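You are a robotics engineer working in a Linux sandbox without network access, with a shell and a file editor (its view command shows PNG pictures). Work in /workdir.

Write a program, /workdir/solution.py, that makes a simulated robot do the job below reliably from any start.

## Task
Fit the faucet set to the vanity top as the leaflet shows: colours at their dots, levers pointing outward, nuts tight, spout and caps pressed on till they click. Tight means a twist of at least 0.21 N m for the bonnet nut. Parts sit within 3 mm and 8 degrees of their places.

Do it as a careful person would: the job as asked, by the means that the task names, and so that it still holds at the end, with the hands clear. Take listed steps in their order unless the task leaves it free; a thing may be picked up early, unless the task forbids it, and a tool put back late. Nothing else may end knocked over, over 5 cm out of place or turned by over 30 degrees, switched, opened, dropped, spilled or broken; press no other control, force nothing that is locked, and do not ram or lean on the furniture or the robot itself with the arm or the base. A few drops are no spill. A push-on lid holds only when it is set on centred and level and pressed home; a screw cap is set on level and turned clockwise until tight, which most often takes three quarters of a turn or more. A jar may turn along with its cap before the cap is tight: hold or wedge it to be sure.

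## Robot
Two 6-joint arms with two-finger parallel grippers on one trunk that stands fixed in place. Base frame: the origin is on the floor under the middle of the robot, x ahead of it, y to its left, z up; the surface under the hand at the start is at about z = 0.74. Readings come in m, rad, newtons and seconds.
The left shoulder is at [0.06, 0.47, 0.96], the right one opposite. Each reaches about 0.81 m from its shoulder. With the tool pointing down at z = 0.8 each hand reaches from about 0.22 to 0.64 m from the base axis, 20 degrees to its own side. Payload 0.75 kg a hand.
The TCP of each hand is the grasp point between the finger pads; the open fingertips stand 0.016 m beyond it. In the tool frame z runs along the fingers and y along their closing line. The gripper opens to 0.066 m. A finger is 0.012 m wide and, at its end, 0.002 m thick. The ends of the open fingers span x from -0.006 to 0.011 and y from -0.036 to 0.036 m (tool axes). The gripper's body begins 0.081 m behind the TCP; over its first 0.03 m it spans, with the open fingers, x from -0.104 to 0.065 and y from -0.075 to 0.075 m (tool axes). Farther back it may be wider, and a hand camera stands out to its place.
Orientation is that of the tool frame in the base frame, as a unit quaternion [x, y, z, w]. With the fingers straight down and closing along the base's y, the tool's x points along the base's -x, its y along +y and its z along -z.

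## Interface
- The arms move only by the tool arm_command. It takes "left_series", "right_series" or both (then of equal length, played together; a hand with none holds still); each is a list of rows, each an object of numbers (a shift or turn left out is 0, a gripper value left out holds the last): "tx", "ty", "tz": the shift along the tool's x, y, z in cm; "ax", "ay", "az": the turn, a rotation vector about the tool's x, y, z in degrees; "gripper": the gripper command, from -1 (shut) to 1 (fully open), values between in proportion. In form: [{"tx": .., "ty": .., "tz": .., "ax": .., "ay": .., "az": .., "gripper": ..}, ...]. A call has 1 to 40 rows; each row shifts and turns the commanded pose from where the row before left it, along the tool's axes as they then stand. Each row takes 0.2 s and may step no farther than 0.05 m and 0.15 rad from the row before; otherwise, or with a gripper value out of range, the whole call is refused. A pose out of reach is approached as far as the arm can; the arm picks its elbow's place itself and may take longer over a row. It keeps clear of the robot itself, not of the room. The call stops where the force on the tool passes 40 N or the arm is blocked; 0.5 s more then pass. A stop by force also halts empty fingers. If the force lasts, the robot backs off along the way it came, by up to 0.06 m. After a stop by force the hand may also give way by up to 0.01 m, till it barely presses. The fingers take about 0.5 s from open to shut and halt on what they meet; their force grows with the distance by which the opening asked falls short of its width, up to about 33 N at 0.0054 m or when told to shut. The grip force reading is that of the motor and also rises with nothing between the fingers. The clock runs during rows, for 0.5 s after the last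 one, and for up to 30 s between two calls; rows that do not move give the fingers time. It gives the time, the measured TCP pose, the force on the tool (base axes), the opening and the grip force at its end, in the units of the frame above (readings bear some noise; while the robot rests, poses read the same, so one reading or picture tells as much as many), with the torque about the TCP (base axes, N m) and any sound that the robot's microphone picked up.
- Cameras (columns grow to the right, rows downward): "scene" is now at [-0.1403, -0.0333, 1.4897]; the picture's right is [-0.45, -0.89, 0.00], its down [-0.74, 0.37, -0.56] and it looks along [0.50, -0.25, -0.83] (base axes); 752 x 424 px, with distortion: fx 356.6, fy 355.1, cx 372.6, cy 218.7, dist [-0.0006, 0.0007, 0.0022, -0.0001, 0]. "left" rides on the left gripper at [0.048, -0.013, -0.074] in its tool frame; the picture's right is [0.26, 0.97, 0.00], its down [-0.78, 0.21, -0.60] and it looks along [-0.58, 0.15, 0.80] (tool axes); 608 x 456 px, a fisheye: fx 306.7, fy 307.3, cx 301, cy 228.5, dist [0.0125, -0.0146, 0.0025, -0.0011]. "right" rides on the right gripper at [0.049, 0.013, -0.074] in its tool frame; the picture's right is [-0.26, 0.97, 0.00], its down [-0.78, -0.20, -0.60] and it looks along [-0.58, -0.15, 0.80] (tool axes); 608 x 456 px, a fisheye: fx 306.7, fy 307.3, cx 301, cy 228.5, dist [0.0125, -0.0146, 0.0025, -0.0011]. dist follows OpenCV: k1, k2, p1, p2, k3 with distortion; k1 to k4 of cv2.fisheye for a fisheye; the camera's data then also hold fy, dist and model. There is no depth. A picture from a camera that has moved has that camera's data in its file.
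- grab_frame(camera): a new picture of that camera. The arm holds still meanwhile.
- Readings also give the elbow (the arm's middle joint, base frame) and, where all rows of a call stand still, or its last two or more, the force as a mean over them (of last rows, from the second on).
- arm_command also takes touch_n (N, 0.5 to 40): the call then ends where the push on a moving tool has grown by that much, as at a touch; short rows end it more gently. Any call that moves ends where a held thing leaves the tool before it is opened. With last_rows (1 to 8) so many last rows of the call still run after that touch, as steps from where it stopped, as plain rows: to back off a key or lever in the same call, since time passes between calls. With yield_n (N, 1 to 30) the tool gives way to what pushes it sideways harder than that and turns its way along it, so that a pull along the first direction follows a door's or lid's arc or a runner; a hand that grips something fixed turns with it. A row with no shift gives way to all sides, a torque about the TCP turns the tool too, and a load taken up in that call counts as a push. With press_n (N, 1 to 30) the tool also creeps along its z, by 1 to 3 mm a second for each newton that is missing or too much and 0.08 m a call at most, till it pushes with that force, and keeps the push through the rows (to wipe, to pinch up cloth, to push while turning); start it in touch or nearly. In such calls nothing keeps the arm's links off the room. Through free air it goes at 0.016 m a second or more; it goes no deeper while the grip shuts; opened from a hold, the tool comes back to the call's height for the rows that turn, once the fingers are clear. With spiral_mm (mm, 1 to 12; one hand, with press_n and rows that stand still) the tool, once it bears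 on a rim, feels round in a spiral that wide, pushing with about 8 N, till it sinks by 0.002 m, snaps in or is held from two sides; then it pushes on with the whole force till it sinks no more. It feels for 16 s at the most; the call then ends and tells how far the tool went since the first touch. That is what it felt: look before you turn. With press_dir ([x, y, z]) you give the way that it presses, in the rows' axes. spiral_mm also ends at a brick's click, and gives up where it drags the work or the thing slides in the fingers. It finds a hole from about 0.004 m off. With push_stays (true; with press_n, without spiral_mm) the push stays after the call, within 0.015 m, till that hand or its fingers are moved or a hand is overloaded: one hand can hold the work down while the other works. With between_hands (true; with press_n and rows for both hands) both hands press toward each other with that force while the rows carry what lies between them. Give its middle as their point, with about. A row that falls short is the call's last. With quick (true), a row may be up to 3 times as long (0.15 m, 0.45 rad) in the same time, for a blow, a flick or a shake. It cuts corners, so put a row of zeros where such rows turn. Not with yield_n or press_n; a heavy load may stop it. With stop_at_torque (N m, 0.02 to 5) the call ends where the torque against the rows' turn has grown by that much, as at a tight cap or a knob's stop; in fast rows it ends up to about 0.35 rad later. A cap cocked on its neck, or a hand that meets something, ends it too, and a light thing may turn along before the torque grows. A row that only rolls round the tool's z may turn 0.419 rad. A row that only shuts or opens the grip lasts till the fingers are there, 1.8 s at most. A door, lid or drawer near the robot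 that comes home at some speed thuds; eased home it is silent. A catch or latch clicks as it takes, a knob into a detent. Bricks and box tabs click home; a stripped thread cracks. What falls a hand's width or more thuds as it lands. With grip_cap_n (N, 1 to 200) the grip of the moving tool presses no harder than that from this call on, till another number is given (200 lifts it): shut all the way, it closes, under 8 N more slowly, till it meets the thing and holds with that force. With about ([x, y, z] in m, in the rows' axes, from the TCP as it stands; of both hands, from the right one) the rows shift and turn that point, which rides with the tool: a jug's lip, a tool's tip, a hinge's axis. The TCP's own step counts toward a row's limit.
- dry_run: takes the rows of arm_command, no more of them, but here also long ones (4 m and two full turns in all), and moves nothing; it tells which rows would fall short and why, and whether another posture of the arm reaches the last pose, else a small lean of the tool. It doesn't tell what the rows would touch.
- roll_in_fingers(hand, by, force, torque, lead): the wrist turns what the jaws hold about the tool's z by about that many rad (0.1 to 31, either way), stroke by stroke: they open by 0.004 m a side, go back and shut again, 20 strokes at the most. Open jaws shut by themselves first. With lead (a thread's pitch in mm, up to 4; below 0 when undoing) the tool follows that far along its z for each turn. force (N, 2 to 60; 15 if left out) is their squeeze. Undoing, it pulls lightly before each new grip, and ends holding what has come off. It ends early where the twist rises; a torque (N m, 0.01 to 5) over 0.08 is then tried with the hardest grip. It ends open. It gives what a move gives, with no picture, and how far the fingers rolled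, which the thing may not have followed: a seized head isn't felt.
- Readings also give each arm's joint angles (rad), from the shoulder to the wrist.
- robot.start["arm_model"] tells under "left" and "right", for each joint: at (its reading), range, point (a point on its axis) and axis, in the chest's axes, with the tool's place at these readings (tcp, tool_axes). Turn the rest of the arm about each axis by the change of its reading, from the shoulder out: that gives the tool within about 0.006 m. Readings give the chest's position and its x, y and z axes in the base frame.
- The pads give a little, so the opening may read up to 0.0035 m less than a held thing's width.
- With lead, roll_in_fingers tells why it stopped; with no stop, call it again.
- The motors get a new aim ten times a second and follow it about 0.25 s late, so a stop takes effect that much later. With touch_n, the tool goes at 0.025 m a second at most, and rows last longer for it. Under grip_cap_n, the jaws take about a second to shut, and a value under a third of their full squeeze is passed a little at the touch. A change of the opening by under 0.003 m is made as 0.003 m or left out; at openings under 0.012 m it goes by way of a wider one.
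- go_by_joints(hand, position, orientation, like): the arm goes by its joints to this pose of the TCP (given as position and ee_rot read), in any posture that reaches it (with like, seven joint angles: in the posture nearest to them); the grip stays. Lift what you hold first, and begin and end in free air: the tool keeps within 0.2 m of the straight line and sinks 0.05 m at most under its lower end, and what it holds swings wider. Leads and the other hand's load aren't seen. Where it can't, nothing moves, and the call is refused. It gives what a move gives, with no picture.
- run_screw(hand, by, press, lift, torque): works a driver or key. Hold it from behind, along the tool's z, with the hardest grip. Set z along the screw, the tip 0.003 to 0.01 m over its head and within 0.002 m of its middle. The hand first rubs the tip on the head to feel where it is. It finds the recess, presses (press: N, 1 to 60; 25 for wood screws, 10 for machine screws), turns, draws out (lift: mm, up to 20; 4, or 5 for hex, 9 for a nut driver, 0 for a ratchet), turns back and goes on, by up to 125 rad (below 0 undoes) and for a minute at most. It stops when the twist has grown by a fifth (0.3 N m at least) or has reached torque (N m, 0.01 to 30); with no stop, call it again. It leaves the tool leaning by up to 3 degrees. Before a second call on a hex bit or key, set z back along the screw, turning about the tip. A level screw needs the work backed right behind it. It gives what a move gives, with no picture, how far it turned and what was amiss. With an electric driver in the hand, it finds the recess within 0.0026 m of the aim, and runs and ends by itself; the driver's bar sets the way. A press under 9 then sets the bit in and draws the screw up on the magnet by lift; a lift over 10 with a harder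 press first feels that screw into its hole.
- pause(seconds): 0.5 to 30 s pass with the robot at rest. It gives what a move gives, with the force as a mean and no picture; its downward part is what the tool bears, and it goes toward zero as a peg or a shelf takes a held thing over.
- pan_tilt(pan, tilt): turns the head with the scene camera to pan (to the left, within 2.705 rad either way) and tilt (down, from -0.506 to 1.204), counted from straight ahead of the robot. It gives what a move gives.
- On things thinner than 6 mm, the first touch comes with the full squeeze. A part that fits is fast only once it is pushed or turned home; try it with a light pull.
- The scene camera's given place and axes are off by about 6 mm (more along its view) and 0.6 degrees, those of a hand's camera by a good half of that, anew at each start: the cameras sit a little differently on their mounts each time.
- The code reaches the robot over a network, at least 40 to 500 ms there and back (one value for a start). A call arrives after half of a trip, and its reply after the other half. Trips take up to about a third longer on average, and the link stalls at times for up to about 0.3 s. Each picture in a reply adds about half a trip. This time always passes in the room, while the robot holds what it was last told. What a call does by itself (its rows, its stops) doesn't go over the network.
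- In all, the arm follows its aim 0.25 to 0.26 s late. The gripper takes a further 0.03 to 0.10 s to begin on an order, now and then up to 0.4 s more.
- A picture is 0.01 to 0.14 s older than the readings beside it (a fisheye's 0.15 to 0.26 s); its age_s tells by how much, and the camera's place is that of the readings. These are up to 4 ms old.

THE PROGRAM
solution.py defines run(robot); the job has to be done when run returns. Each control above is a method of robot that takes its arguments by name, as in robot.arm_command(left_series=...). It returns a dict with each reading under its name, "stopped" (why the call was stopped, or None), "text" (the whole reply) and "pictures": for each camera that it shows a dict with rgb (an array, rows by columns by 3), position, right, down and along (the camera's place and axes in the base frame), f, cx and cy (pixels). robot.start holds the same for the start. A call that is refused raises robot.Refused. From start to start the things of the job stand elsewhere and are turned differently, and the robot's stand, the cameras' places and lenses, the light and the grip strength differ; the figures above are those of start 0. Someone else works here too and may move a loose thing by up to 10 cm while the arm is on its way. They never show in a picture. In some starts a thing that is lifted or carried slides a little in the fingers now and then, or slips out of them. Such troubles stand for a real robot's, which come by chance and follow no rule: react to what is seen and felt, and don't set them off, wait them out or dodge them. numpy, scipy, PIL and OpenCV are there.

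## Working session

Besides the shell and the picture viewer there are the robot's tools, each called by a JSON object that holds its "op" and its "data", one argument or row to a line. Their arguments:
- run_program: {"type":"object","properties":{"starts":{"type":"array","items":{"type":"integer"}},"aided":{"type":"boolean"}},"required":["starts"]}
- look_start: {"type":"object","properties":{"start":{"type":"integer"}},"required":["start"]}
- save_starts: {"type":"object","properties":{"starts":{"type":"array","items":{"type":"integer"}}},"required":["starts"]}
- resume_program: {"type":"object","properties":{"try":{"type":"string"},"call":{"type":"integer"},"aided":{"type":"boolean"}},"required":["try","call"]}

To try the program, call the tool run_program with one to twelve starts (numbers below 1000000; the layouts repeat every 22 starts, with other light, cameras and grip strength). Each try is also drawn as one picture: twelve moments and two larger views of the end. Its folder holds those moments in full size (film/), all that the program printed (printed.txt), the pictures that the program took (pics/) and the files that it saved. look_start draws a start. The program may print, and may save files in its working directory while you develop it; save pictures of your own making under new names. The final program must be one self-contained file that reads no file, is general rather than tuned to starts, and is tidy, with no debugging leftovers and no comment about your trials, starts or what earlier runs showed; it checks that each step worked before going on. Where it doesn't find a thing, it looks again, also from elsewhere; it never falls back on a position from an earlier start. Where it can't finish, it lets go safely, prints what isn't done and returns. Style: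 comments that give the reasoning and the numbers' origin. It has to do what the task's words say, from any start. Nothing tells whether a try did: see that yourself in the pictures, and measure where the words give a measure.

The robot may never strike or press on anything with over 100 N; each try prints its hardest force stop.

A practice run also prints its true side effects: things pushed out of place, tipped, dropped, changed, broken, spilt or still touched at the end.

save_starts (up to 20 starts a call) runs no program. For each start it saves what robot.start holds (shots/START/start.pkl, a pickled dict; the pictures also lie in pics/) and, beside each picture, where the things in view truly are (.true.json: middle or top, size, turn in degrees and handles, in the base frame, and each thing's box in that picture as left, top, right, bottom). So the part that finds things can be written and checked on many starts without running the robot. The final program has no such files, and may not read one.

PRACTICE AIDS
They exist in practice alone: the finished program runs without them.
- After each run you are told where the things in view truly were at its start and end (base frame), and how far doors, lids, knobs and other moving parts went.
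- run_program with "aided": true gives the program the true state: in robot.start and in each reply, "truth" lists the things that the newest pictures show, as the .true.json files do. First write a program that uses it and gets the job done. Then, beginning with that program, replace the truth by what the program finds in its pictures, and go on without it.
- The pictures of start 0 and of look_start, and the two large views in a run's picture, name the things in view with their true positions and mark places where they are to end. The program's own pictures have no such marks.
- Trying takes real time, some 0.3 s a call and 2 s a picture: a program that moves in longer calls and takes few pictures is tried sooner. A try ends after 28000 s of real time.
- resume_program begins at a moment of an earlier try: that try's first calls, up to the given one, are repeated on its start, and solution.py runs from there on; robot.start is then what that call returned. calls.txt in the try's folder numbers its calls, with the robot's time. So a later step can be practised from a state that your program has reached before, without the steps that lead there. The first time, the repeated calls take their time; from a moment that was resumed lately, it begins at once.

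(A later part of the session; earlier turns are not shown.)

{"op": "run_program", "data": {
  "starts": [300,301,302,303,304,305,306,307,308,309,310,311]
}}

```text
start 300: the program ran to its end; ended at 2444 s after 1283 calls; force stops 0; side effects: none; picture: runs/044_start300/film.png
truly, at the start (base frame, m): red-banded cartridge middle [0.62, 0.084, 0.782], turned -90.0 degrees; handle bell middle [0.508, 0.154, 0.763], turned -118.0 degrees; faucet lever middle [0.609, -0.522, 0.766], turned -97.0 degrees; blue-banded cartridge middle [0.621, 0.204, 0.782], turned -90.0 degrees; handle bell middle [0.483, -0.455, 0.763], turned -79.0 degrees; faucet lever middle [0.689, -0.532, 0.766], turned -97.0 degrees; base ring middle [0.435, 0.039, 0.744], turned -104.0 degrees; base ring middle [0.301, -0.515, 0.744], turned -100.0 degrees; base ring middle [0.396, 0.131, 0.744], turned -74.0 degrees; seal sleeve middle [0.326, 0.166, 0.749], turned -68.0 degrees; lift pin middle [0.62, 0.144, 0.79], turned -90.0 degrees; drain stopper middle [0.491, -0.63, 0.762], turned -73.0 degrees; bonnet nut middle [0.517, 0.06, 0.749], turned -80.0 degrees; red index cap middle [0.298, -0.606, 0.747], turned -76.0 degrees; bonnet nut middle [0.406, -0.526, 0.749], turned -56.0 degrees; blue index cap middle [0.397, 0.241, 0.747], turned -73.0 degrees
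truly, at the end (base frame, m): handle bell middle [0.528, -0.099, 0.856], turned -149.0 degrees; faucet lever middle [0.529, -0.068, 0.887], turned 90.0 degrees; handle bell middle [0.527, -0.301, 0.856], turned -17.0 degrees; base ring middle [0.528, -0.098, 0.829], turned -105.0 degrees; base ring middle [0.528, -0.2, 0.829], turned -118.0 degrees; lift pin middle [0.568, -0.2, 0.869], turned -119.0 degrees; drain stopper middle [0.41, -0.2, 0.77], turned -13.0 degrees; red index cap middle [0.528, -0.099, 0.902], turned 59.0 degrees; faucet spout middle [0.49, -0.2, 0.904], turned -89.0 degrees
Trying again, as the seal sleeve is not where it was.
The faucet set is fitted.

start 301: the program ran to its end; ended at 2003 s after 985 calls; force stops 0; side effects: none; picture: runs/044_start301/film.png
truly, at the start (base frame, m): red-banded cartridge middle [0.531, 0.065, 0.782], turned -88.0 degrees; handle bell middle [0.439, 0.104, 0.763], turned -129.0 degrees; faucet lever middle [0.561, -0.551, 0.766], turned -117.0 degrees; blue-banded cartridge middle [0.527, 0.185, 0.782], turned -88.0 degrees; handle bell middle [0.415, -0.611, 0.763], turned -100.0 degrees; faucet lever middle [0.632, -0.588, 0.766], turned -117.0 degrees; base ring middle [0.339, -0.001, 0.744], turned -126.0 degrees; base ring middle [0.251, -0.552, 0.744], turned -77.0 degrees; base ring middle [0.338, 0.12, 0.744], turned -56.0 degrees; seal sleeve middle [0.231, 0.11, 0.749], turned -85.0 degrees; lift pin middle [0.529, 0.125, 0.79], turned -88.0 degrees; drain stopper middle [0.342, -0.666, 0.762], turned -92.0 degrees; bonnet nut middle [0.421, -0.004, 0.749], turned -121.0 degrees; red index cap middle [0.269, -0.623, 0.747], turned -110.0 degrees; blue index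 cap middle [0.42, 0.188, 0.747], turned -104.0 degrees; faucet spout middle [0.552, -0.659, 0.829], turned -117.0 degrees
truly, at the end (base frame, m): handle bell middle [0.478, -0.148, 0.856], turned -145.0 degrees; faucet lever middle [0.477, -0.119, 0.887], turned 91.0 degrees; handle bell middle [0.477, -0.352, 0.856], turned -26.0 degrees; faucet lever middle [0.477, -0.382, 0.887], turned -90.0 degrees; base ring middle [0.479, -0.148, 0.829], turned 100.0 degrees; base ring middle [0.478, -0.352, 0.829], turned -31.0 degrees; base ring middle [0.478, -0.251, 0.829], turned -84.0 degrees; lift pin middle [0.517, -0.25, 0.869], turned -45.0 degrees; drain stopper middle [0.359, -0.25, 0.77], turned -17.0 degrees; red index cap middle [0.477, -0.149, 0.902], turned -35.0 degrees; blue index cap middle [0.478, -0.352, 0.902], turned 151.0 degrees; faucet spout middle [0.44, -0.25, 0.904], turned -89.0 degrees
The faucet set is fitted.

start 302: the program ran to its end; ended at 1820 s after 990 calls; force stops 0; side effects: none; picture: runs/044_start302/film.png
truly, at the start (base frame, m): red-banded cartridge middle [0.588, -0.166, 0.782], turned -76.0 degrees; handle bell middle [0.449, 0.011, 0.763], turned -77.0 degrees; faucet lever middle [0.554, -0.653, 0.766], turned -110.0 degrees; blue-banded cartridge middle [0.559, -0.049, 0.782], turned -76.0 degrees; handle bell middle [0.428, -0.585, 0.763], turned -98.0 degrees; faucet lever middle [0.629, -0.681, 0.766], turned -110.0 degrees; base ring middle [0.333, -0.086, 0.744], turned -117.0 degrees; base ring middle [0.311, -0.652, 0.744], turned -62.0 degrees; base ring middle [0.322, 0.072, 0.744], turned -90.0 degrees; seal sleeve middle [0.263, -0.011, 0.749], turned -83.0 degrees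; lift pin middle [0.573, -0.108, 0.79], turned -76.0 degrees; drain stopper middle [0.422, -0.671, 0.762], turned -77.0 degrees; bonnet nut middle [0.425, -0.079, 0.749], turned -59.0 degrees; red index cap middle [0.349, -0.747, 0.747], turned -128.0 degrees; blue index cap middle [0.476, -0.047, 0.747], turned -65.0 degrees; faucet spout middle [0.56, -0.761, 0.829], turned -110.0 degrees
truly, at the end (base frame, m): handle bell middle [0.478, -0.249, 0.856], turned -92.0 degrees; faucet lever middle [0.478, -0.219, 0.887], turned 90.0 degrees; handle bell middle [0.478, -0.452, 0.856], turned -8.0 degrees; faucet lever middle [0.478, -0.482, 0.887], turned -90.0 degrees; base ring middle [0.478, -0.249, 0.829], turned -177.0 degrees; base ring middle [0.479, -0.452, 0.829], turned -33.0 degrees; base ring middle [0.479, -0.35, 0.829], turned -139.0 degrees; lift pin middle [0.517, -0.351, 0.869], turned -90.0 degrees; drain stopper middle [0.36, -0.35, 0.77], turned -47.0 degrees; red index cap middle [0.478, -0.249, 0.902], turned -49.0 degrees; blue index cap middle [0.478, -0.452, 0.902], turned -108.0 degrees; faucet spout middle [0.44, -0.35, 0.904], turned -90.0 degrees
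Trying again, as the handle bell slipped out of the fingers.
Trying again, as the lever does not sit right.
The faucet set is fitted.

start 303: the program ran to its end; ended at 1880 s after 1003 calls; force stops 0; side effects: none; picture: runs/044_start303/film.png
truly, at the start (base frame, m): red-banded cartridge middle [0.589, 0.063, 0.782], turned -85.0 degrees; handle bell middle [0.43, 0.101, 0.763], turned -106.0 degrees; faucet lever middle [0.495, -0.555, 0.766], turned -95.0 degrees; blue-banded cartridge middle [0.578, 0.183, 0.782], turned -85.0 degrees; handle bell middle [0.358, -0.597, 0.763], turned -95.0 degrees; faucet lever middle [0.575, -0.562, 0.766], turned -95.0 degrees; base ring middle [0.286, 0.014, 0.744], turned -91.0 degrees; base ring middle [0.292, -0.513, 0.744], turned -92.0 degrees; base ring middle [0.345, 0.106, 0.744], turned -111.0 degrees; seal sleeve middle [0.235, 0.107, 0.749], turned -93.0 degrees; lift pin middle [0.583, 0.123, 0.79], turned -85.0 degrees; drain stopper middle [0.374, -0.7, 0.762], turned -64.0 degrees; bonnet nut middle [0.4, 0.005, 0.749], turned -70.0 degrees; red index cap middle [0.233, -0.65, 0.747], turned -97.0 degrees; blue index cap middle [0.365, 0.22, 0.747], turned -76.0 degrees; faucet spout middle [0.529, -0.658, 0.829], turned -95.0 degrees
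truly, at the end (base frame, m): handle bell middle [0.478, -0.149, 0.856], turned -120.0 degrees; faucet lever middle [0.477, -0.119, 0.887], turned 91.0 degrees; handle bell middle [0.478, -0.352, 0.856], turned -50.0 degrees; faucet lever middle [0.478, -0.382, 0.887], turned -89.0 degrees; base ring middle [0.479, -0.148, 0.829], turned 134.0 degrees; base ring middle [0.478, -0.352, 0.829], turned 13.0 degrees; base ring middle [0.477, -0.25, 0.829], turned -141.0 degrees; lift pin middle [0.518, -0.249, 0.869], turned 105.0 degrees; drain stopper middle [0.359, -0.25, 0.77], turned 11.0 degrees; red index cap middle [0.477, -0.149, 0.902], turned 24.0 degrees; blue index cap middle [0.477, -0.352, 0.902], turned -167.0 degrees; faucet spout middle [0.44, -0.25, 0.904], turned -90.0 degrees; peg board middle [0.531, -0.598, 0.766], turned -94.0 degrees
The faucet set is fitted.

start 304: the program ran to its end; ended at 1734 s after 894 calls; force stops 0; side effects: none; picture: runs/044_start304/film.png
truly, at the start (base frame, m): red-banded cartridge middle [0.532, -0.11, 0.782], turned -76.0 degrees; handle bell middle [0.411, 0.004, 0.763], turned -67.0 degrees; faucet lever middle [0.524, -0.682, 0.766], turned -116.0 degrees; blue-banded cartridge middle [0.503, 0.006, 0.782], turned -76.0 degrees; handle bell middle [0.361, -0.726, 0.763], turned -85.0 degrees; faucet lever middle [0.596, -0.717, 0.766], turned -116.0 degrees; base ring middle [0.313, -0.096, 0.744], turned -105.0 degrees; base ring middle [0.278, -0.61, 0.744], turned -81.0 degrees; base ring middle [0.287, 0.05, 0.744], turned -102.0 degrees; seal sleeve middle [0.262, -0.033, 0.749], turned -75.0 degrees; lift pin middle [0.518, -0.052, 0.79], turned -76.0 degrees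; drain stopper middle [0.337, -0.814, 0.762], turned -119.0 degrees; bonnet nut middle [0.423, -0.108, 0.749], turned -110.0 degrees; red index cap middle [0.255, -0.767, 0.747], turned -67.0 degrees; bonnet nut middle [0.367, -0.62, 0.749], turned -75.0 degrees; blue index cap middle [0.382, 0.067, 0.747], turned -95.0 degrees
truly, at the end (base frame, m): red-banded cartridge middle [0.478, -0.249, 0.867], turned -120.0 degrees; handle bell middle [0.346, 0.029, 0.761], turned -163.0 degrees; faucet lever middle [0.479, -0.219, 0.885], turned 89.0 degrees; blue-banded cartridge middle [0.477, -0.452, 0.867], turned -105.0 degrees; handle bell middle [0.478, -0.451, 0.856], turned -24.0 degrees; faucet lever middle [0.478, -0.482, 0.887], turned -89.0 degrees; base ring middle [0.478, -0.249, 0.829], turned -165.0 degrees; base ring middle [0.478, -0.451, 0.829], turned 9.0 degrees; base ring middle [0.478, -0.35, 0.829], turned -161.0 degrees; seal sleeve middle [0.478, -0.351, 0.839], turned -60.0 degrees; lift pin middle [0.517, -0.35, 0.869], turned -105.0 degrees; drain stopper middle [0.361, -0.35, 0.77], turned -60.0 degrees; bonnet nut middle [0.478, -0.248, 0.853], turned -5.0 degrees; red index cap middle [0.478, -0.249, 0.902], turned 22.0 degrees; blue index cap middle [0.477, -0.452, 0.902], turned -154.0 degrees; faucet spout middle [0.44, -0.35, 0.904], turned -90.0 degrees
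Trying again, as the handle bell slipped out of the fingers.
Trying again, as the handle bell was missed.
The faucet set is fitted.

start 305: the program ran to its end; ended at 2297 s after 1140 calls; force stops 0; side effects: none; picture: runs/044_start305/film.png
truly, at the start (base frame, m): red-banded cartridge middle [0.577, -0.014, 0.782], turned -61.0 degrees; handle bell middle [0.433, 0.028, 0.763], turned -95.0 degrees; faucet lever middle [0.589, -0.639, 0.766], turned -123.0 degrees; blue-banded cartridge middle [0.518, 0.091, 0.782], turned -61.0 degrees; handle bell middle [0.435, -0.748, 0.763], turned -58.0 degrees; faucet lever middle [0.656, -0.683, 0.766], turned -123.0 degrees; base ring middle [0.353, -0.115, 0.744], turned -108.0 degrees; base ring middle [0.296, -0.632, 0.744], turned -66.0 degrees; base ring middle [0.313, 0.04, 0.744], turned -101.0 degrees; seal sleeve middle [0.236, -0.034, 0.749], turned -114.0 degrees; lift pin middle [0.547, 0.038, 0.79], turned -61.0 degrees; drain stopper middle [0.302, -0.79, 0.762], turned -87.0 degrees; bonnet nut middle [0.435, -0.076, 0.749], turned -97.0 degrees; red index cap middle [0.245, -0.71, 0.747], turned -73.0 degrees; blue index cap middle [0.373, 0.027, 0.747], turned -59.0 degrees; faucet spout middle [0.569, -0.746, 0.829], turned -123.0 degrees
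truly, at the end (base frame, m): handle bell middle [0.478, -0.248, 0.856], turned -125.0 degrees; faucet lever middle [0.478, -0.218, 0.887], turned 90.0 degrees; handle bell middle [0.479, -0.452, 0.856], turned -28.0 degrees; faucet lever middle [0.479, -0.481, 0.887], turned -87.0 degrees; base ring middle [0.478, -0.249, 0.829], turned -138.0 degrees; base ring middle [0.478, -0.452, 0.829], turned 9.0 degrees; base ring middle [0.479, -0.35, 0.829], turned -116.0 degrees; seal sleeve middle [0.478, -0.349, 0.839], turned 96.0 degrees; drain stopper middle [0.36, -0.349, 0.77], turned -27.0 degrees; red index cap middle [0.478, -0.248, 0.902], turned 17.0 degrees; blue index cap middle [0.478, -0.452, 0.902], turned -120.0 degrees; faucet spout middle [0.57, -0.745, 0.829], turned -124.0 degrees
Trying again, as the lift pin is not seen in its place.
Trying again, as the lift pin is nowhere to be seen.
Stopped, as the lift pin is nowhere to be seen. Not fitted: lift pin, spout

start 306: the program ran to its end; ended at 1990 s after 1043 calls; force stops 0; side effects: none; picture: runs/044_start306/film.png
truly, at the start (base frame, m): red-banded cartridge middle [0.559, -0.027, 0.782], turned -101.0 degrees; handle bell middle [0.443, -0.033, 0.763], turned -112.0 degrees; faucet lever middle [0.459, -0.617, 0.766], turned -72.0 degrees; blue-banded cartridge middle [0.581, 0.091, 0.782], turned -101.0 degrees; handle bell middle [0.357, -0.651, 0.763], turned -98.0 degrees; faucet lever middle [0.535, -0.592, 0.766], turned -72.0 degrees; base ring middle [0.213, -0.03, 0.744], turned -86.0 degrees; base ring middle [0.294, -0.56, 0.744], turned -95.0 degrees; base ring middle [0.353, 0.069, 0.744], turned -84.0 degrees; seal sleeve middle [0.251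, 0.041, 0.749], turned -107.0 degrees; lift pin middle [0.57, 0.032, 0.79], turned -101.0 degrees; drain stopper middle [0.282, -0.671, 0.762], turned -92.0 degrees; bonnet nut middle [0.358, -0.001, 0.749], turned -70.0 degrees; red index cap middle [0.219, -0.665, 0.747], turned -112.0 degrees; blue index cap middle [0.452, 0.104, 0.747], turned -105.0 degrees; faucet spout middle [0.53, -0.699, 0.829], turned -72.0 degrees
truly, at the end (base frame, m): handle bell middle [0.428, -0.198, 0.856], turned -157.0 degrees; faucet lever middle [0.428, -0.432, 0.887], turned -90.0 degrees; handle bell middle [0.428, -0.401, 0.856], turned -53.0 degrees; faucet lever middle [0.428, -0.169, 0.887], turned 90.0 degrees; base ring middle [0.428, -0.198, 0.829], turned -21.0 degrees; base ring middle [0.428, -0.402, 0.829], turned 7.0 degrees; base ring middle [0.428, -0.3, 0.829], turned -114.0 degrees; lift pin middle [0.467, -0.3, 0.869], turned -102.0 degrees; drain stopper middle [0.309, -0.3, 0.77], turned -27.0 degrees; red index cap middle [0.428, -0.199, 0.902], turned -61.0 degrees; blue index cap middle [0.428, -0.402, 0.902], turned -180.0 degrees; faucet spout middle [0.39, -0.3, 0.904], turned -90.0 degrees; peg board middle [0.507, -0.642, 0.766], turned -71.0 degrees
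Trying again, as the bonnet nut is not where it was.
Trying again, as the drain stopper slipped out of the fingers.
Trying again, as the drain stopper slipped out of the fingers.
The faucet set is fitted.

start 307: the program ran to its end; ended at 1885 s after 1064 calls; force stops 0; side effects: none; picture: runs/044_start307/film.png
truly, at the start (base frame, m): red-banded cartridge middle [0.558, -0.007, 0.782], turned -101.0 degrees; handle bell middle [0.41, 0.13, 0.763], turned -97.0 degrees; faucet lever middle [0.545, -0.568, 0.766], turned -107.0 degrees; blue-banded cartridge middle [0.581, 0.111, 0.782], turned -101.0 degrees; handle bell middle [0.367, -0.596, 0.763], turned -83.0 degrees; faucet lever middle [0.621, -0.592, 0.766], turned -107.0 degrees; base ring middle [0.307, 0.015, 0.744], turned -58.0 degrees; base ring middle [0.284, -0.562, 0.744], turned -73.0 degrees; base ring middle [0.313, 0.164, 0.744], turned -119.0 degrees; seal sleeve middle [0.239, 0.051, 0.749], turned -91.0 degrees; lift pin middle [0.569, 0.052, 0.79], turned -101.0 degrees; drain stopper middle [0.254, -0.711, 0.762], turned -94.0 degrees; bonnet nut middle [0.448, 0.041, 0.749], turned -103.0 degrees; red index cap middle [0.344, -0.662, 0.747], turned -104.0 degrees; blue index cap middle [0.523, 0.194, 0.747], turned -68.0 degrees; faucet spout middle [0.556, -0.676, 0.829], turned -107.0 degrees
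truly, at the end (base frame, m): handle bell middle [0.478, -0.148, 0.856], turned -113.0 degrees; faucet lever middle [0.478, -0.119, 0.887], turned 90.0 degrees; handle bell middle [0.478, -0.351, 0.856], turned -53.0 degrees; faucet lever middle [0.477, -0.381, 0.887], turned -90.0 degrees; base ring middle [0.479, -0.148, 0.829], turned 151.0 degrees; base ring middle [0.478, -0.352, 0.829], turned -42.0 degrees; base ring middle [0.479, -0.25, 0.829], turned -148.0 degrees; seal sleeve middle [0.478, -0.249, 0.839], turned 136.0 degrees; lift pin middle [0.516, -0.25, 0.869], turned -43.0 degrees; drain stopper middle [0.36, -0.249, 0.77], turned -20.0 degrees; red index cap middle [0.478, -0.149, 0.902], turned -44.0 degrees; blue index cap middle [0.477, -0.352, 0.902], turned -127.0 degrees; faucet spout middle [0.44, -0.25, 0.904], turned -90.0 degrees
The faucet set is fitted.

start 308: the program ran to its end; ended at 1787 s after 980 calls; force stops 0; side effects: none; picture: runs/044_start308/film.png
truly, at the start (base frame, m): red-banded cartridge middle [0.458, -0.014, 0.782], turned -122.0 degrees; handle bell middle [0.362, 0.064, 0.763], turned -74.0 degrees; faucet lever middle [0.528, -0.6, 0.766], turned -97.0 degrees; blue-banded cartridge middle [0.522, 0.088, 0.782], turned -122.0 degrees; handle bell middle [0.34, -0.662, 0.763], turned -75.0 degrees; faucet lever middle [0.607, -0.61, 0.766], turned -97.0 degrees; base ring middle [0.238, -0.037, 0.744], turned -73.0 degrees; base ring middle [0.295, -0.549, 0.744], turned -91.0 degrees; base ring middle [0.23, 0.096, 0.744], turned -101.0 degrees; seal sleeve middle [0.294, 0.074, 0.749], turned -76.0 degrees; lift pin middle [0.49, 0.037, 0.79], turned -122.0 degrees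; drain stopper middle [0.342, -0.769, 0.762], turned -77.0 degrees; bonnet nut middle [0.362, -0.069, 0.749], turned -70.0 degrees; red index cap middle [0.235, -0.69, 0.747], turned -88.0 degrees; blue index cap middle [0.334, 0.164, 0.747], turned -57.0 degrees; faucet spout middle [0.557, -0.704, 0.829], turned -97.0 degrees
truly, at the end (base frame, m): handle bell middle [0.428, -0.199, 0.856], turned -89.0 degrees; faucet lever middle [0.427, -0.169, 0.887], turned 90.0 degrees; handle bell middle [0.428, -0.402, 0.856], turned -30.0 degrees; faucet lever middle [0.428, -0.432, 0.887], turned -89.0 degrees; base ring middle [0.428, -0.198, 0.829], turned 108.0 degrees; base ring middle [0.428, -0.402, 0.829], turned 13.0 degrees; base ring middle [0.427, -0.299, 0.829], turned 138.0 degrees; lift pin middle [0.467, -0.3, 0.869], turned -149.0 degrees; drain stopper middle [0.31, -0.299, 0.77], turned -2.0 degrees; red index cap middle [0.427, -0.199, 0.902], turned 2.0 degrees; blue index cap middle [0.428, -0.402, 0.902], turned -132.0 degrees; faucet spout middle [0.39, -0.3, 0.904], turned -90.0 degrees
The faucet set is fitted.

start 309: the program ran to its end; ended at 2247 s after 1070 calls; force stops 0; side effects: none; picture: runs/044_start309/film.png
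truly, at the start (base frame, m): red-banded cartridge middle [0.632, 0.121, 0.782], turned -81.0 degrees; handle bell middle [0.512, 0.147, 0.763], turned -93.0 degrees; faucet lever middle [0.553, -0.499, 0.766], turned -90.0 degrees; blue-banded cartridge middle [0.613, 0.24, 0.782], turned -81.0 degrees; handle bell middle [0.412, -0.563, 0.763], turned -75.0 degrees; faucet lever middle [0.633, -0.499, 0.766], turned -90.0 degrees; base ring middle [0.404, 0.098, 0.744], turned -89.0 degrees; base ring middle [0.377, -0.462, 0.744], turned -89.0 degrees; base ring middle [0.402, 0.199, 0.744], turned -74.0 degrees; seal sleeve middle [0.3, 0.152, 0.749], turned -99.0 degrees; lift pin middle [0.623, 0.18, 0.79], turned -81.0 degrees; drain stopper middle [0.44, -0.685, 0.762], turned -57.0 degrees; bonnet nut middle [0.511, 0.053, 0.749], turned -118.0 degrees; red index cap middle [0.398, -0.629, 0.747], turned -93.0 degrees; bonnet nut middle [0.488, -0.436, 0.749], turned -105.0 degrees; blue index cap middle [0.498, 0.281, 0.747], turned -94.0 degrees
truly, at the end (base frame, m): red-banded cartridge middle [0.528, -0.099, 0.867], turned 59.0 degrees; handle bell middle [0.528, -0.099, 0.856], turned -122.0 degrees; faucet lever middle [0.769, -0.549, 0.748], turned -170.0 degrees; blue-banded cartridge middle [0.528, -0.302, 0.867], turned -136.0 degrees; handle bell middle [0.528, -0.302, 0.856], turned -47.0 degrees; faucet lever middle [0.646, -0.495, 0.765], turned -88.0 degrees; base ring middle [0.528, -0.098, 0.829], turned -135.0 degrees; base ring middle [0.529, -0.302, 0.829], turned -165.0 degrees; base ring middle [0.528, -0.201, 0.829], turned -118.0 degrees; seal sleeve middle [0.528, -0.2, 0.839], turned -136.0 degrees; lift pin middle [0.621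, 0.181, 0.79], turned -81.0 degrees; drain stopper middle [0.44, -0.685, 0.762], turned -57.0 degrees; bonnet nut middle [0.528, -0.099, 0.853], turned -147.0 degrees; red index cap middle [0.398, -0.629, 0.747], turned -93.0 degrees; bonnet nut middle [0.528, -0.302, 0.853], turned 147.0 degrees; blue index cap middle [0.498, 0.281, 0.747], turned -94.0 degrees
Trying again, as the bonnet nut is not where it was.
Trying again, as the bonnet nut slipped out of the fingers.
Trying again, as the lever slipped out of the fingers.
Trying again, as the fingers did not get down beside the lever.
Trying again, as the lever is not where it was.
Trying again, as the fingers did not get down beside the lever.
Trying again, as the fingers did not get down beside the lever.
Trying again, as the lever is not where it was.
Trying again, as the lever lies where no hand can grip it.
Trying again, as the lever lies where no hand can grip it.
Stopped, as the lever lies where no hand can grip it. Not fitted: lever, lever, red cap, blue cap, drain stopper, lift pin, spout

start 310: the program ran to its end; ended at 2151 s after 1195 calls; force stops 0; side effects: none; picture: runs/044_start310/film.png
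truly, at the start (base frame, m): red-banded cartridge middle [0.591, 0.159, 0.782], turned -96.0 degrees; handle bell middle [0.485, 0.221, 0.763], turned -115.0 degrees; faucet lever middle [0.537, -0.482, 0.766], turned -64.0 degrees; blue-banded cartridge middle [0.603, 0.278, 0.782], turned -96.0 degrees; handle bell middle [0.351, -0.522, 0.763], turned -95.0 degrees; faucet lever middle [0.609, -0.446, 0.766], turned -64.0 degrees; base ring middle [0.302, 0.107, 0.744], turned -103.0 degrees; base ring middle [0.398, -0.407, 0.744], turned -107.0 degrees; base ring middle [0.322, 0.25, 0.744], turned -88.0 degrees; seal sleeve middle [0.394, 0.144, 0.749], turned -53.0 degrees; lift pin middle [0.597, 0.219, 0.79], turned -96.0 degrees; drain stopper middle [0.334, -0.603, 0.762], turned -122.0 degrees; bonnet nut middle [0.42, 0.086, 0.749], turned -94.0 degrees; red index cap middle [0.355, -0.466, 0.747], turned -76.0 degrees; bonnet nut middle [0.42, -0.48, 0.749], turned -67.0 degrees; blue index cap middle [0.49, 0.286, 0.747], turned -96.0 degrees
truly, at the end (base frame, m): handle bell middle [0.477, -0.048, 0.856], turned -160.0 degrees; faucet lever middle [0.478, -0.281, 0.887], turned -90.0 degrees; handle bell middle [0.478, -0.251, 0.856], turned -46.0 degrees; faucet lever middle [0.477, -0.019, 0.887], turned 91.0 degrees; base ring middle [0.479, -0.048, 0.829], turned -89.0 degrees; base ring middle [0.478, -0.251, 0.829], turned 14.0 degrees; base ring middle [0.478, -0.15, 0.829], turned -135.0 degrees; lift pin middle [0.517, -0.15, 0.869], turned 150.0 degrees; drain stopper middle [0.36, -0.15, 0.77], turned -62.0 degrees; red index cap middle [0.477, -0.049, 0.902], turned -106.0 degrees; blue index cap middle [0.478, -0.252, 0.902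], turned -162.0 degrees; faucet spout middle [0.44, -0.15, 0.904], turned -90.0 degrees; peg board middle [0.585, -0.5, 0.766], turned -62.0 degrees
The faucet set is fitted.

start 311: the program ran to its end; ended at 1641 s after 964 calls; force stops 0; side effects: fs red is still touched; fs lever1 is still touched; picture: runs/044_start311/film.png
truly, at the start (base frame, m): red-banded cartridge middle [0.567, 0.038, 0.782], turned -117.0 degrees; handle bell middle [0.484, 0.054, 0.763], turned -87.0 degrees; faucet lever middle [0.526, -0.668, 0.766], turned -78.0 degrees; blue-banded cartridge middle [0.621, 0.146, 0.782], turned -117.0 degrees; handle bell middle [0.393, -0.672, 0.763], turned -64.0 degrees; faucet lever middle [0.604, -0.651, 0.766], turned -78.0 degrees; base ring middle [0.39, -0.035, 0.744], turned -92.0 degrees; base ring middle [0.371, -0.583, 0.744], turned -76.0 degrees; base ring middle [0.394, 0.091, 0.744], turned -92.0 degrees; seal sleeve middle [0.317, -0.078, 0.749], turned -108.0 degrees; lift pin middle [0.594, 0.092, 0.79], turned -117.0 degrees; drain stopper middle [0.442, -0.755, 0.762], turned -100.0 degrees; bonnet nut middle [0.464, -0.031, 0.749], turned -106.0 degrees; red index cap middle [0.293, -0.67, 0.747], turned -70.0 degrees; bonnet nut middle [0.476, -0.554, 0.749], turned -106.0 degrees; blue index cap middle [0.453, 0.158, 0.747], turned -113.0 degrees
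truly, at the end (base frame, m): red-banded cartridge middle [0.527, -0.199, 0.867], turned -108.0 degrees; handle bell middle [0.528, -0.198, 0.856], turned -81.0 degrees; blue-banded cartridge middle [0.528, -0.401, 0.867], turned 179.0 degrees; handle bell middle [0.528, -0.401, 0.856], turned -20.0 degrees; faucet lever middle [0.527, -0.168, 0.887], turned 90.0 degrees; base ring middle [0.527, -0.198, 0.829], turned -62.0 degrees; base ring middle [0.528, -0.299, 0.829], turned -122.0 degrees; seal sleeve middle [0.529, -0.3, 0.839], turned 151.0 degrees; lift pin middle [0.592, 0.093, 0.79], turned -116.0 degrees; drain stopper middle [0.442, -0.755, 0.762], turned -100.0 degrees; bonnet nut middle [0.528, -0.199, 0.853], turned -89.0 degrees; red index cap middle [0.528, -0.198, 0.903], turned 46.0 degrees; blue index cap middle [0.453, 0.158, 0.747], turned -113.0 degrees; faucet spout middle [0.588, -0.756, 0.829], turned -77.0 degrees; leaflet middle [0.769, -0.336, 0.873], turned -76.0 degrees; drilled block middle [0.592, 0.093, 0.754], turned -116.0 degrees
Trying again, as the red cap did not click.
Trying again, as the red cap did not click.
Trying again, as the red cap did not click.
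Trying again, as the red cap did not click.
Trying again, as the red cap did not click.
Trying again, as the red cap did not click.
Trying again, as the red cap did not click.
Trying again, as the red cap did not click.
Stopped, as the red cap did not click. Not fitted: red cap, blue cap, drain stopper, lift pin, spout
The right hand is not clear: there is no place for the red cap.
```

```bash
cd /workdir; for d in runs/044*; do echo "== $d"; cut -c1-200 $d/printed.txt; done
```

```text
== runs/044_start300
Trying again, as the seal sleeve is not where it was.
The faucet set is fitted.
== runs/044_start301
The faucet set is fitted.
== runs/044_start302
Trying again, as the handle bell slipped out of the fingers.
Trying again, as the lever does not sit right.
The faucet set is fitted.
== runs/044_start303
The faucet set is fitted.
== runs/044_start304
Trying again, as the handle bell slipped out of the fingers.
Trying again, as the handle bell was missed.
The faucet set is fitted.
== runs/044_start305
Trying again, as the lift pin is not seen in its place.
Trying again, as the lift pin is nowhere to be seen.
Stopped, as the lift pin is nowhere to be seen. Not fitted: lift pin, spout
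== runs/044_start306
Trying again, as the bonnet nut is not where it was.
Trying again, as the drain stopper slipped out of the fingers.
Trying again, as the drain stopper slipped out of the fingers.
The faucet set is fitted.
== runs/044_start307
The faucet set is fitted.
== runs/044_start308
The faucet set is fitted.
== runs/044_start309
Trying again, as the bonnet nut is not where it was.
Trying again, as the bonnet nut slipped out of the fingers.
Trying again, as the lever slipped out of the fingers.
Trying again, as the fingers did not get down beside the lever.
Trying again, as the lever is not where it was.
Trying again, as the fingers did not get down beside the lever.
Trying again, as the fingers did not get down beside the lever.
Trying again, as the lever is not where it was.
Trying again, as the lever lies where no hand can grip it.
Trying again, as the lever lies where no hand can grip it.
Stopped, as the lever lies where no hand can grip it. Not fitted: lever, lever, red cap, blue cap, drain stopper, lift pin, spout
== runs/044_start310
The faucet set is fitted.
== runs/044_start311
Trying again, as the red cap did not click.
Trying again, as the red cap did not click.
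Trying again, as the red cap did not click.
Trying again, as the red cap did not click.
Trying again, as the red cap did not click.
Trying again, as the red cap did not click.
Trying again, as the red cap did not click.
Trying again, as the red cap did not click.
Stopped, as the red cap did not click. Not fitted: red cap, blue cap, drain stopper, lift pin, spout
The right hand is not clear: there is no place for the red cap.
```

```bash
cd /workdir; cp -r src dev/src_044; cat > dev/mp.py <<'E'
import sys,glob,cv2,json,numpy as np
run,a,b=sys.argv[1],int(sys.argv[2]),int(sys.argv[3]);w=int(sys.argv[4]) if len(sys.argv)>4 else 304
F=[f for f in glob.glob(f'/workdir/runs/{run}/pics/*.png') if a<=int(f.split('/')[-1].split('_')[0])<=b and 'scene' not in f]
F.sort(key=lambda f:int(f.split('/')[-1].split('_')[0]));ims=[]
for f in F:
    im=cv2.resize(cv2.imread(f),(w,w*3//4),interpolation=cv2.INTER_AREA);cv2.putText(im,f.split('/')[-1][:-4],(2,12),0,.45,(0,255,255));ims.append(im)
c=max(1,1520//w)
while len(ims)%c: ims.append(ims[0]*0)
cv2.imwrite('/workdir/pics/m1.png',np.vstack([np.hstack(ims[i:i+c]) for i in range(0,len(ims),c)]));print(len(F))
E
ls runs/044_start304; for s in 304 305 309 311; do ls runs/044_start$s/pics | grep png | sed 's/.png//;s/_right/r/;s/_left/l/' | sort -n | tail -n +30 | tr '\n' ' '; echo; done | cut -c1-900; tail -3 runs/044_start305/calls.txt
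```

```text
calls.txt
film
film.png
pics
printed.txt
solution.py
298r 301r 312r 336r 457r 460r 471r 497r 499r 502r 515r 541r 544r 558r 585r 588r 599r 623r 626r 643r 645r 647r 649r 651r 653r 656r 670r 680r 705r 708r 721r 741r 744r 756r 777r 780r 791r 810r 823r 844r 855r 876r 879r 892r 913r 917r 929r 
180r 207r 341r 344r 355r 382r 513r 516r 527r 553r 556r 569r 594r 597r 610r 637r 641r 653r 677r 680r 697r 724r 727r 740r 765r 768r 781r 803r 806r 819r 841r 844r 854r 876r 889r 908r 918r 939r 942r 954r 982r 1004r 1006r 1008r 1010r 1012r 1014r 1016r 1018r 1020r 1022r 1024r 1026r 1029r 1031r 1033r 1035r 1037r 1039r 1041r 1043r 1045r 1047r 1049r 1051r 1053r 1055r 1058r 1060r 1062r 1064r 1068l 1070l 1072l 1075r 1077r 1079r 1082l 1084l 1086l 1090r 1092r 1094r 1097l 1099l 1101l 1104r 1106r 1108r 1110r 1112r 1114r 1116r 1118r 1120r 1123r 1125r 1127r 1129r 1131r 1133r 1135r 1137r 1139r 1141r 1143r 1145r 1147r 1149r 1151r 1153r 1156r 1158r 1160r 1162r 1164r 1167l 1169l 1171l 1174r 1176r 1178r 1181l 1183l 1185l 1188r 1190r 1193r 1196l 1198l 1200l 1203r 1205r 1207r 
193r 198l 200l 202l 204l 207l 209l 211l 215l 229l 244r 260r 262r 264r 266r 269r 271r 274r 286r 315r 469r 472r 483r 507r 643r 647r 658r 684r 687r 691l 703l 717r 730r 758r 760r 765l 776l 791r 803r 829r 832r 845r 870r 874l 886l 900r 915r 940r 943r 953r 979r 982r 996r 998r 1000r 1003r 1005r 1007r 1010r 1022r 1024r 1026r 1028r 1031r 1033r 1035r 1038r 1052r 1063r 1076r 1095r 1098r 1100r 1103r 1105r 1107r 1109r 1111r 1113r 1115r 1118r 1120r 1122r 1124r 1126r 1128r 1130r 1132r 1134r 
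175r 201r 319r 322r 334r 359r 482r 486r 497r 524r 527r 539r 569r 572r 586r 614r 617r 628r 653r 656r 670r 696r 699r 709r 734r 737r 750r 770r 773r 784r 806r 809r 819r 841r 864r 884r 922r 943r 964r 986r 1008r 
1138 2287.3 s arm_command
1139 2287.5 s grab_frame
1140 2297.0 s arm_command
```

```bash
cd /workdir; python3 dev/mp.py 044_start304 623 705 380
```

```text
12
```

View /workdir/pics/m1.png

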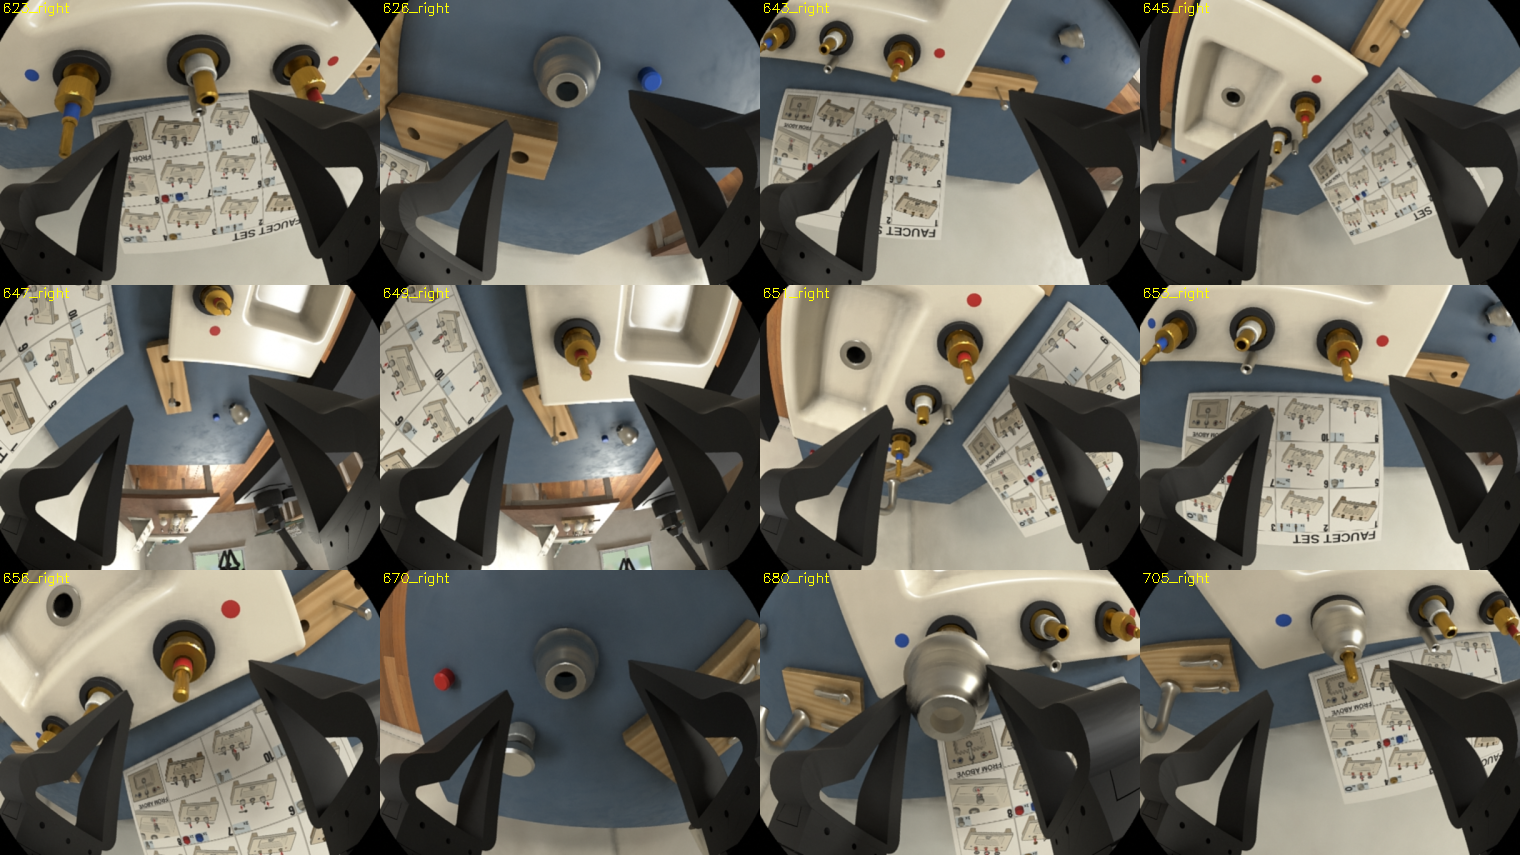

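```bash
cd /workdir; python3 dev/mp.py 044_start305 942 1014 380; cp pics/m1.png pics/m2.png; python3 dev/mp.py 044_start311 841 943 500
```

```text
9
5
```

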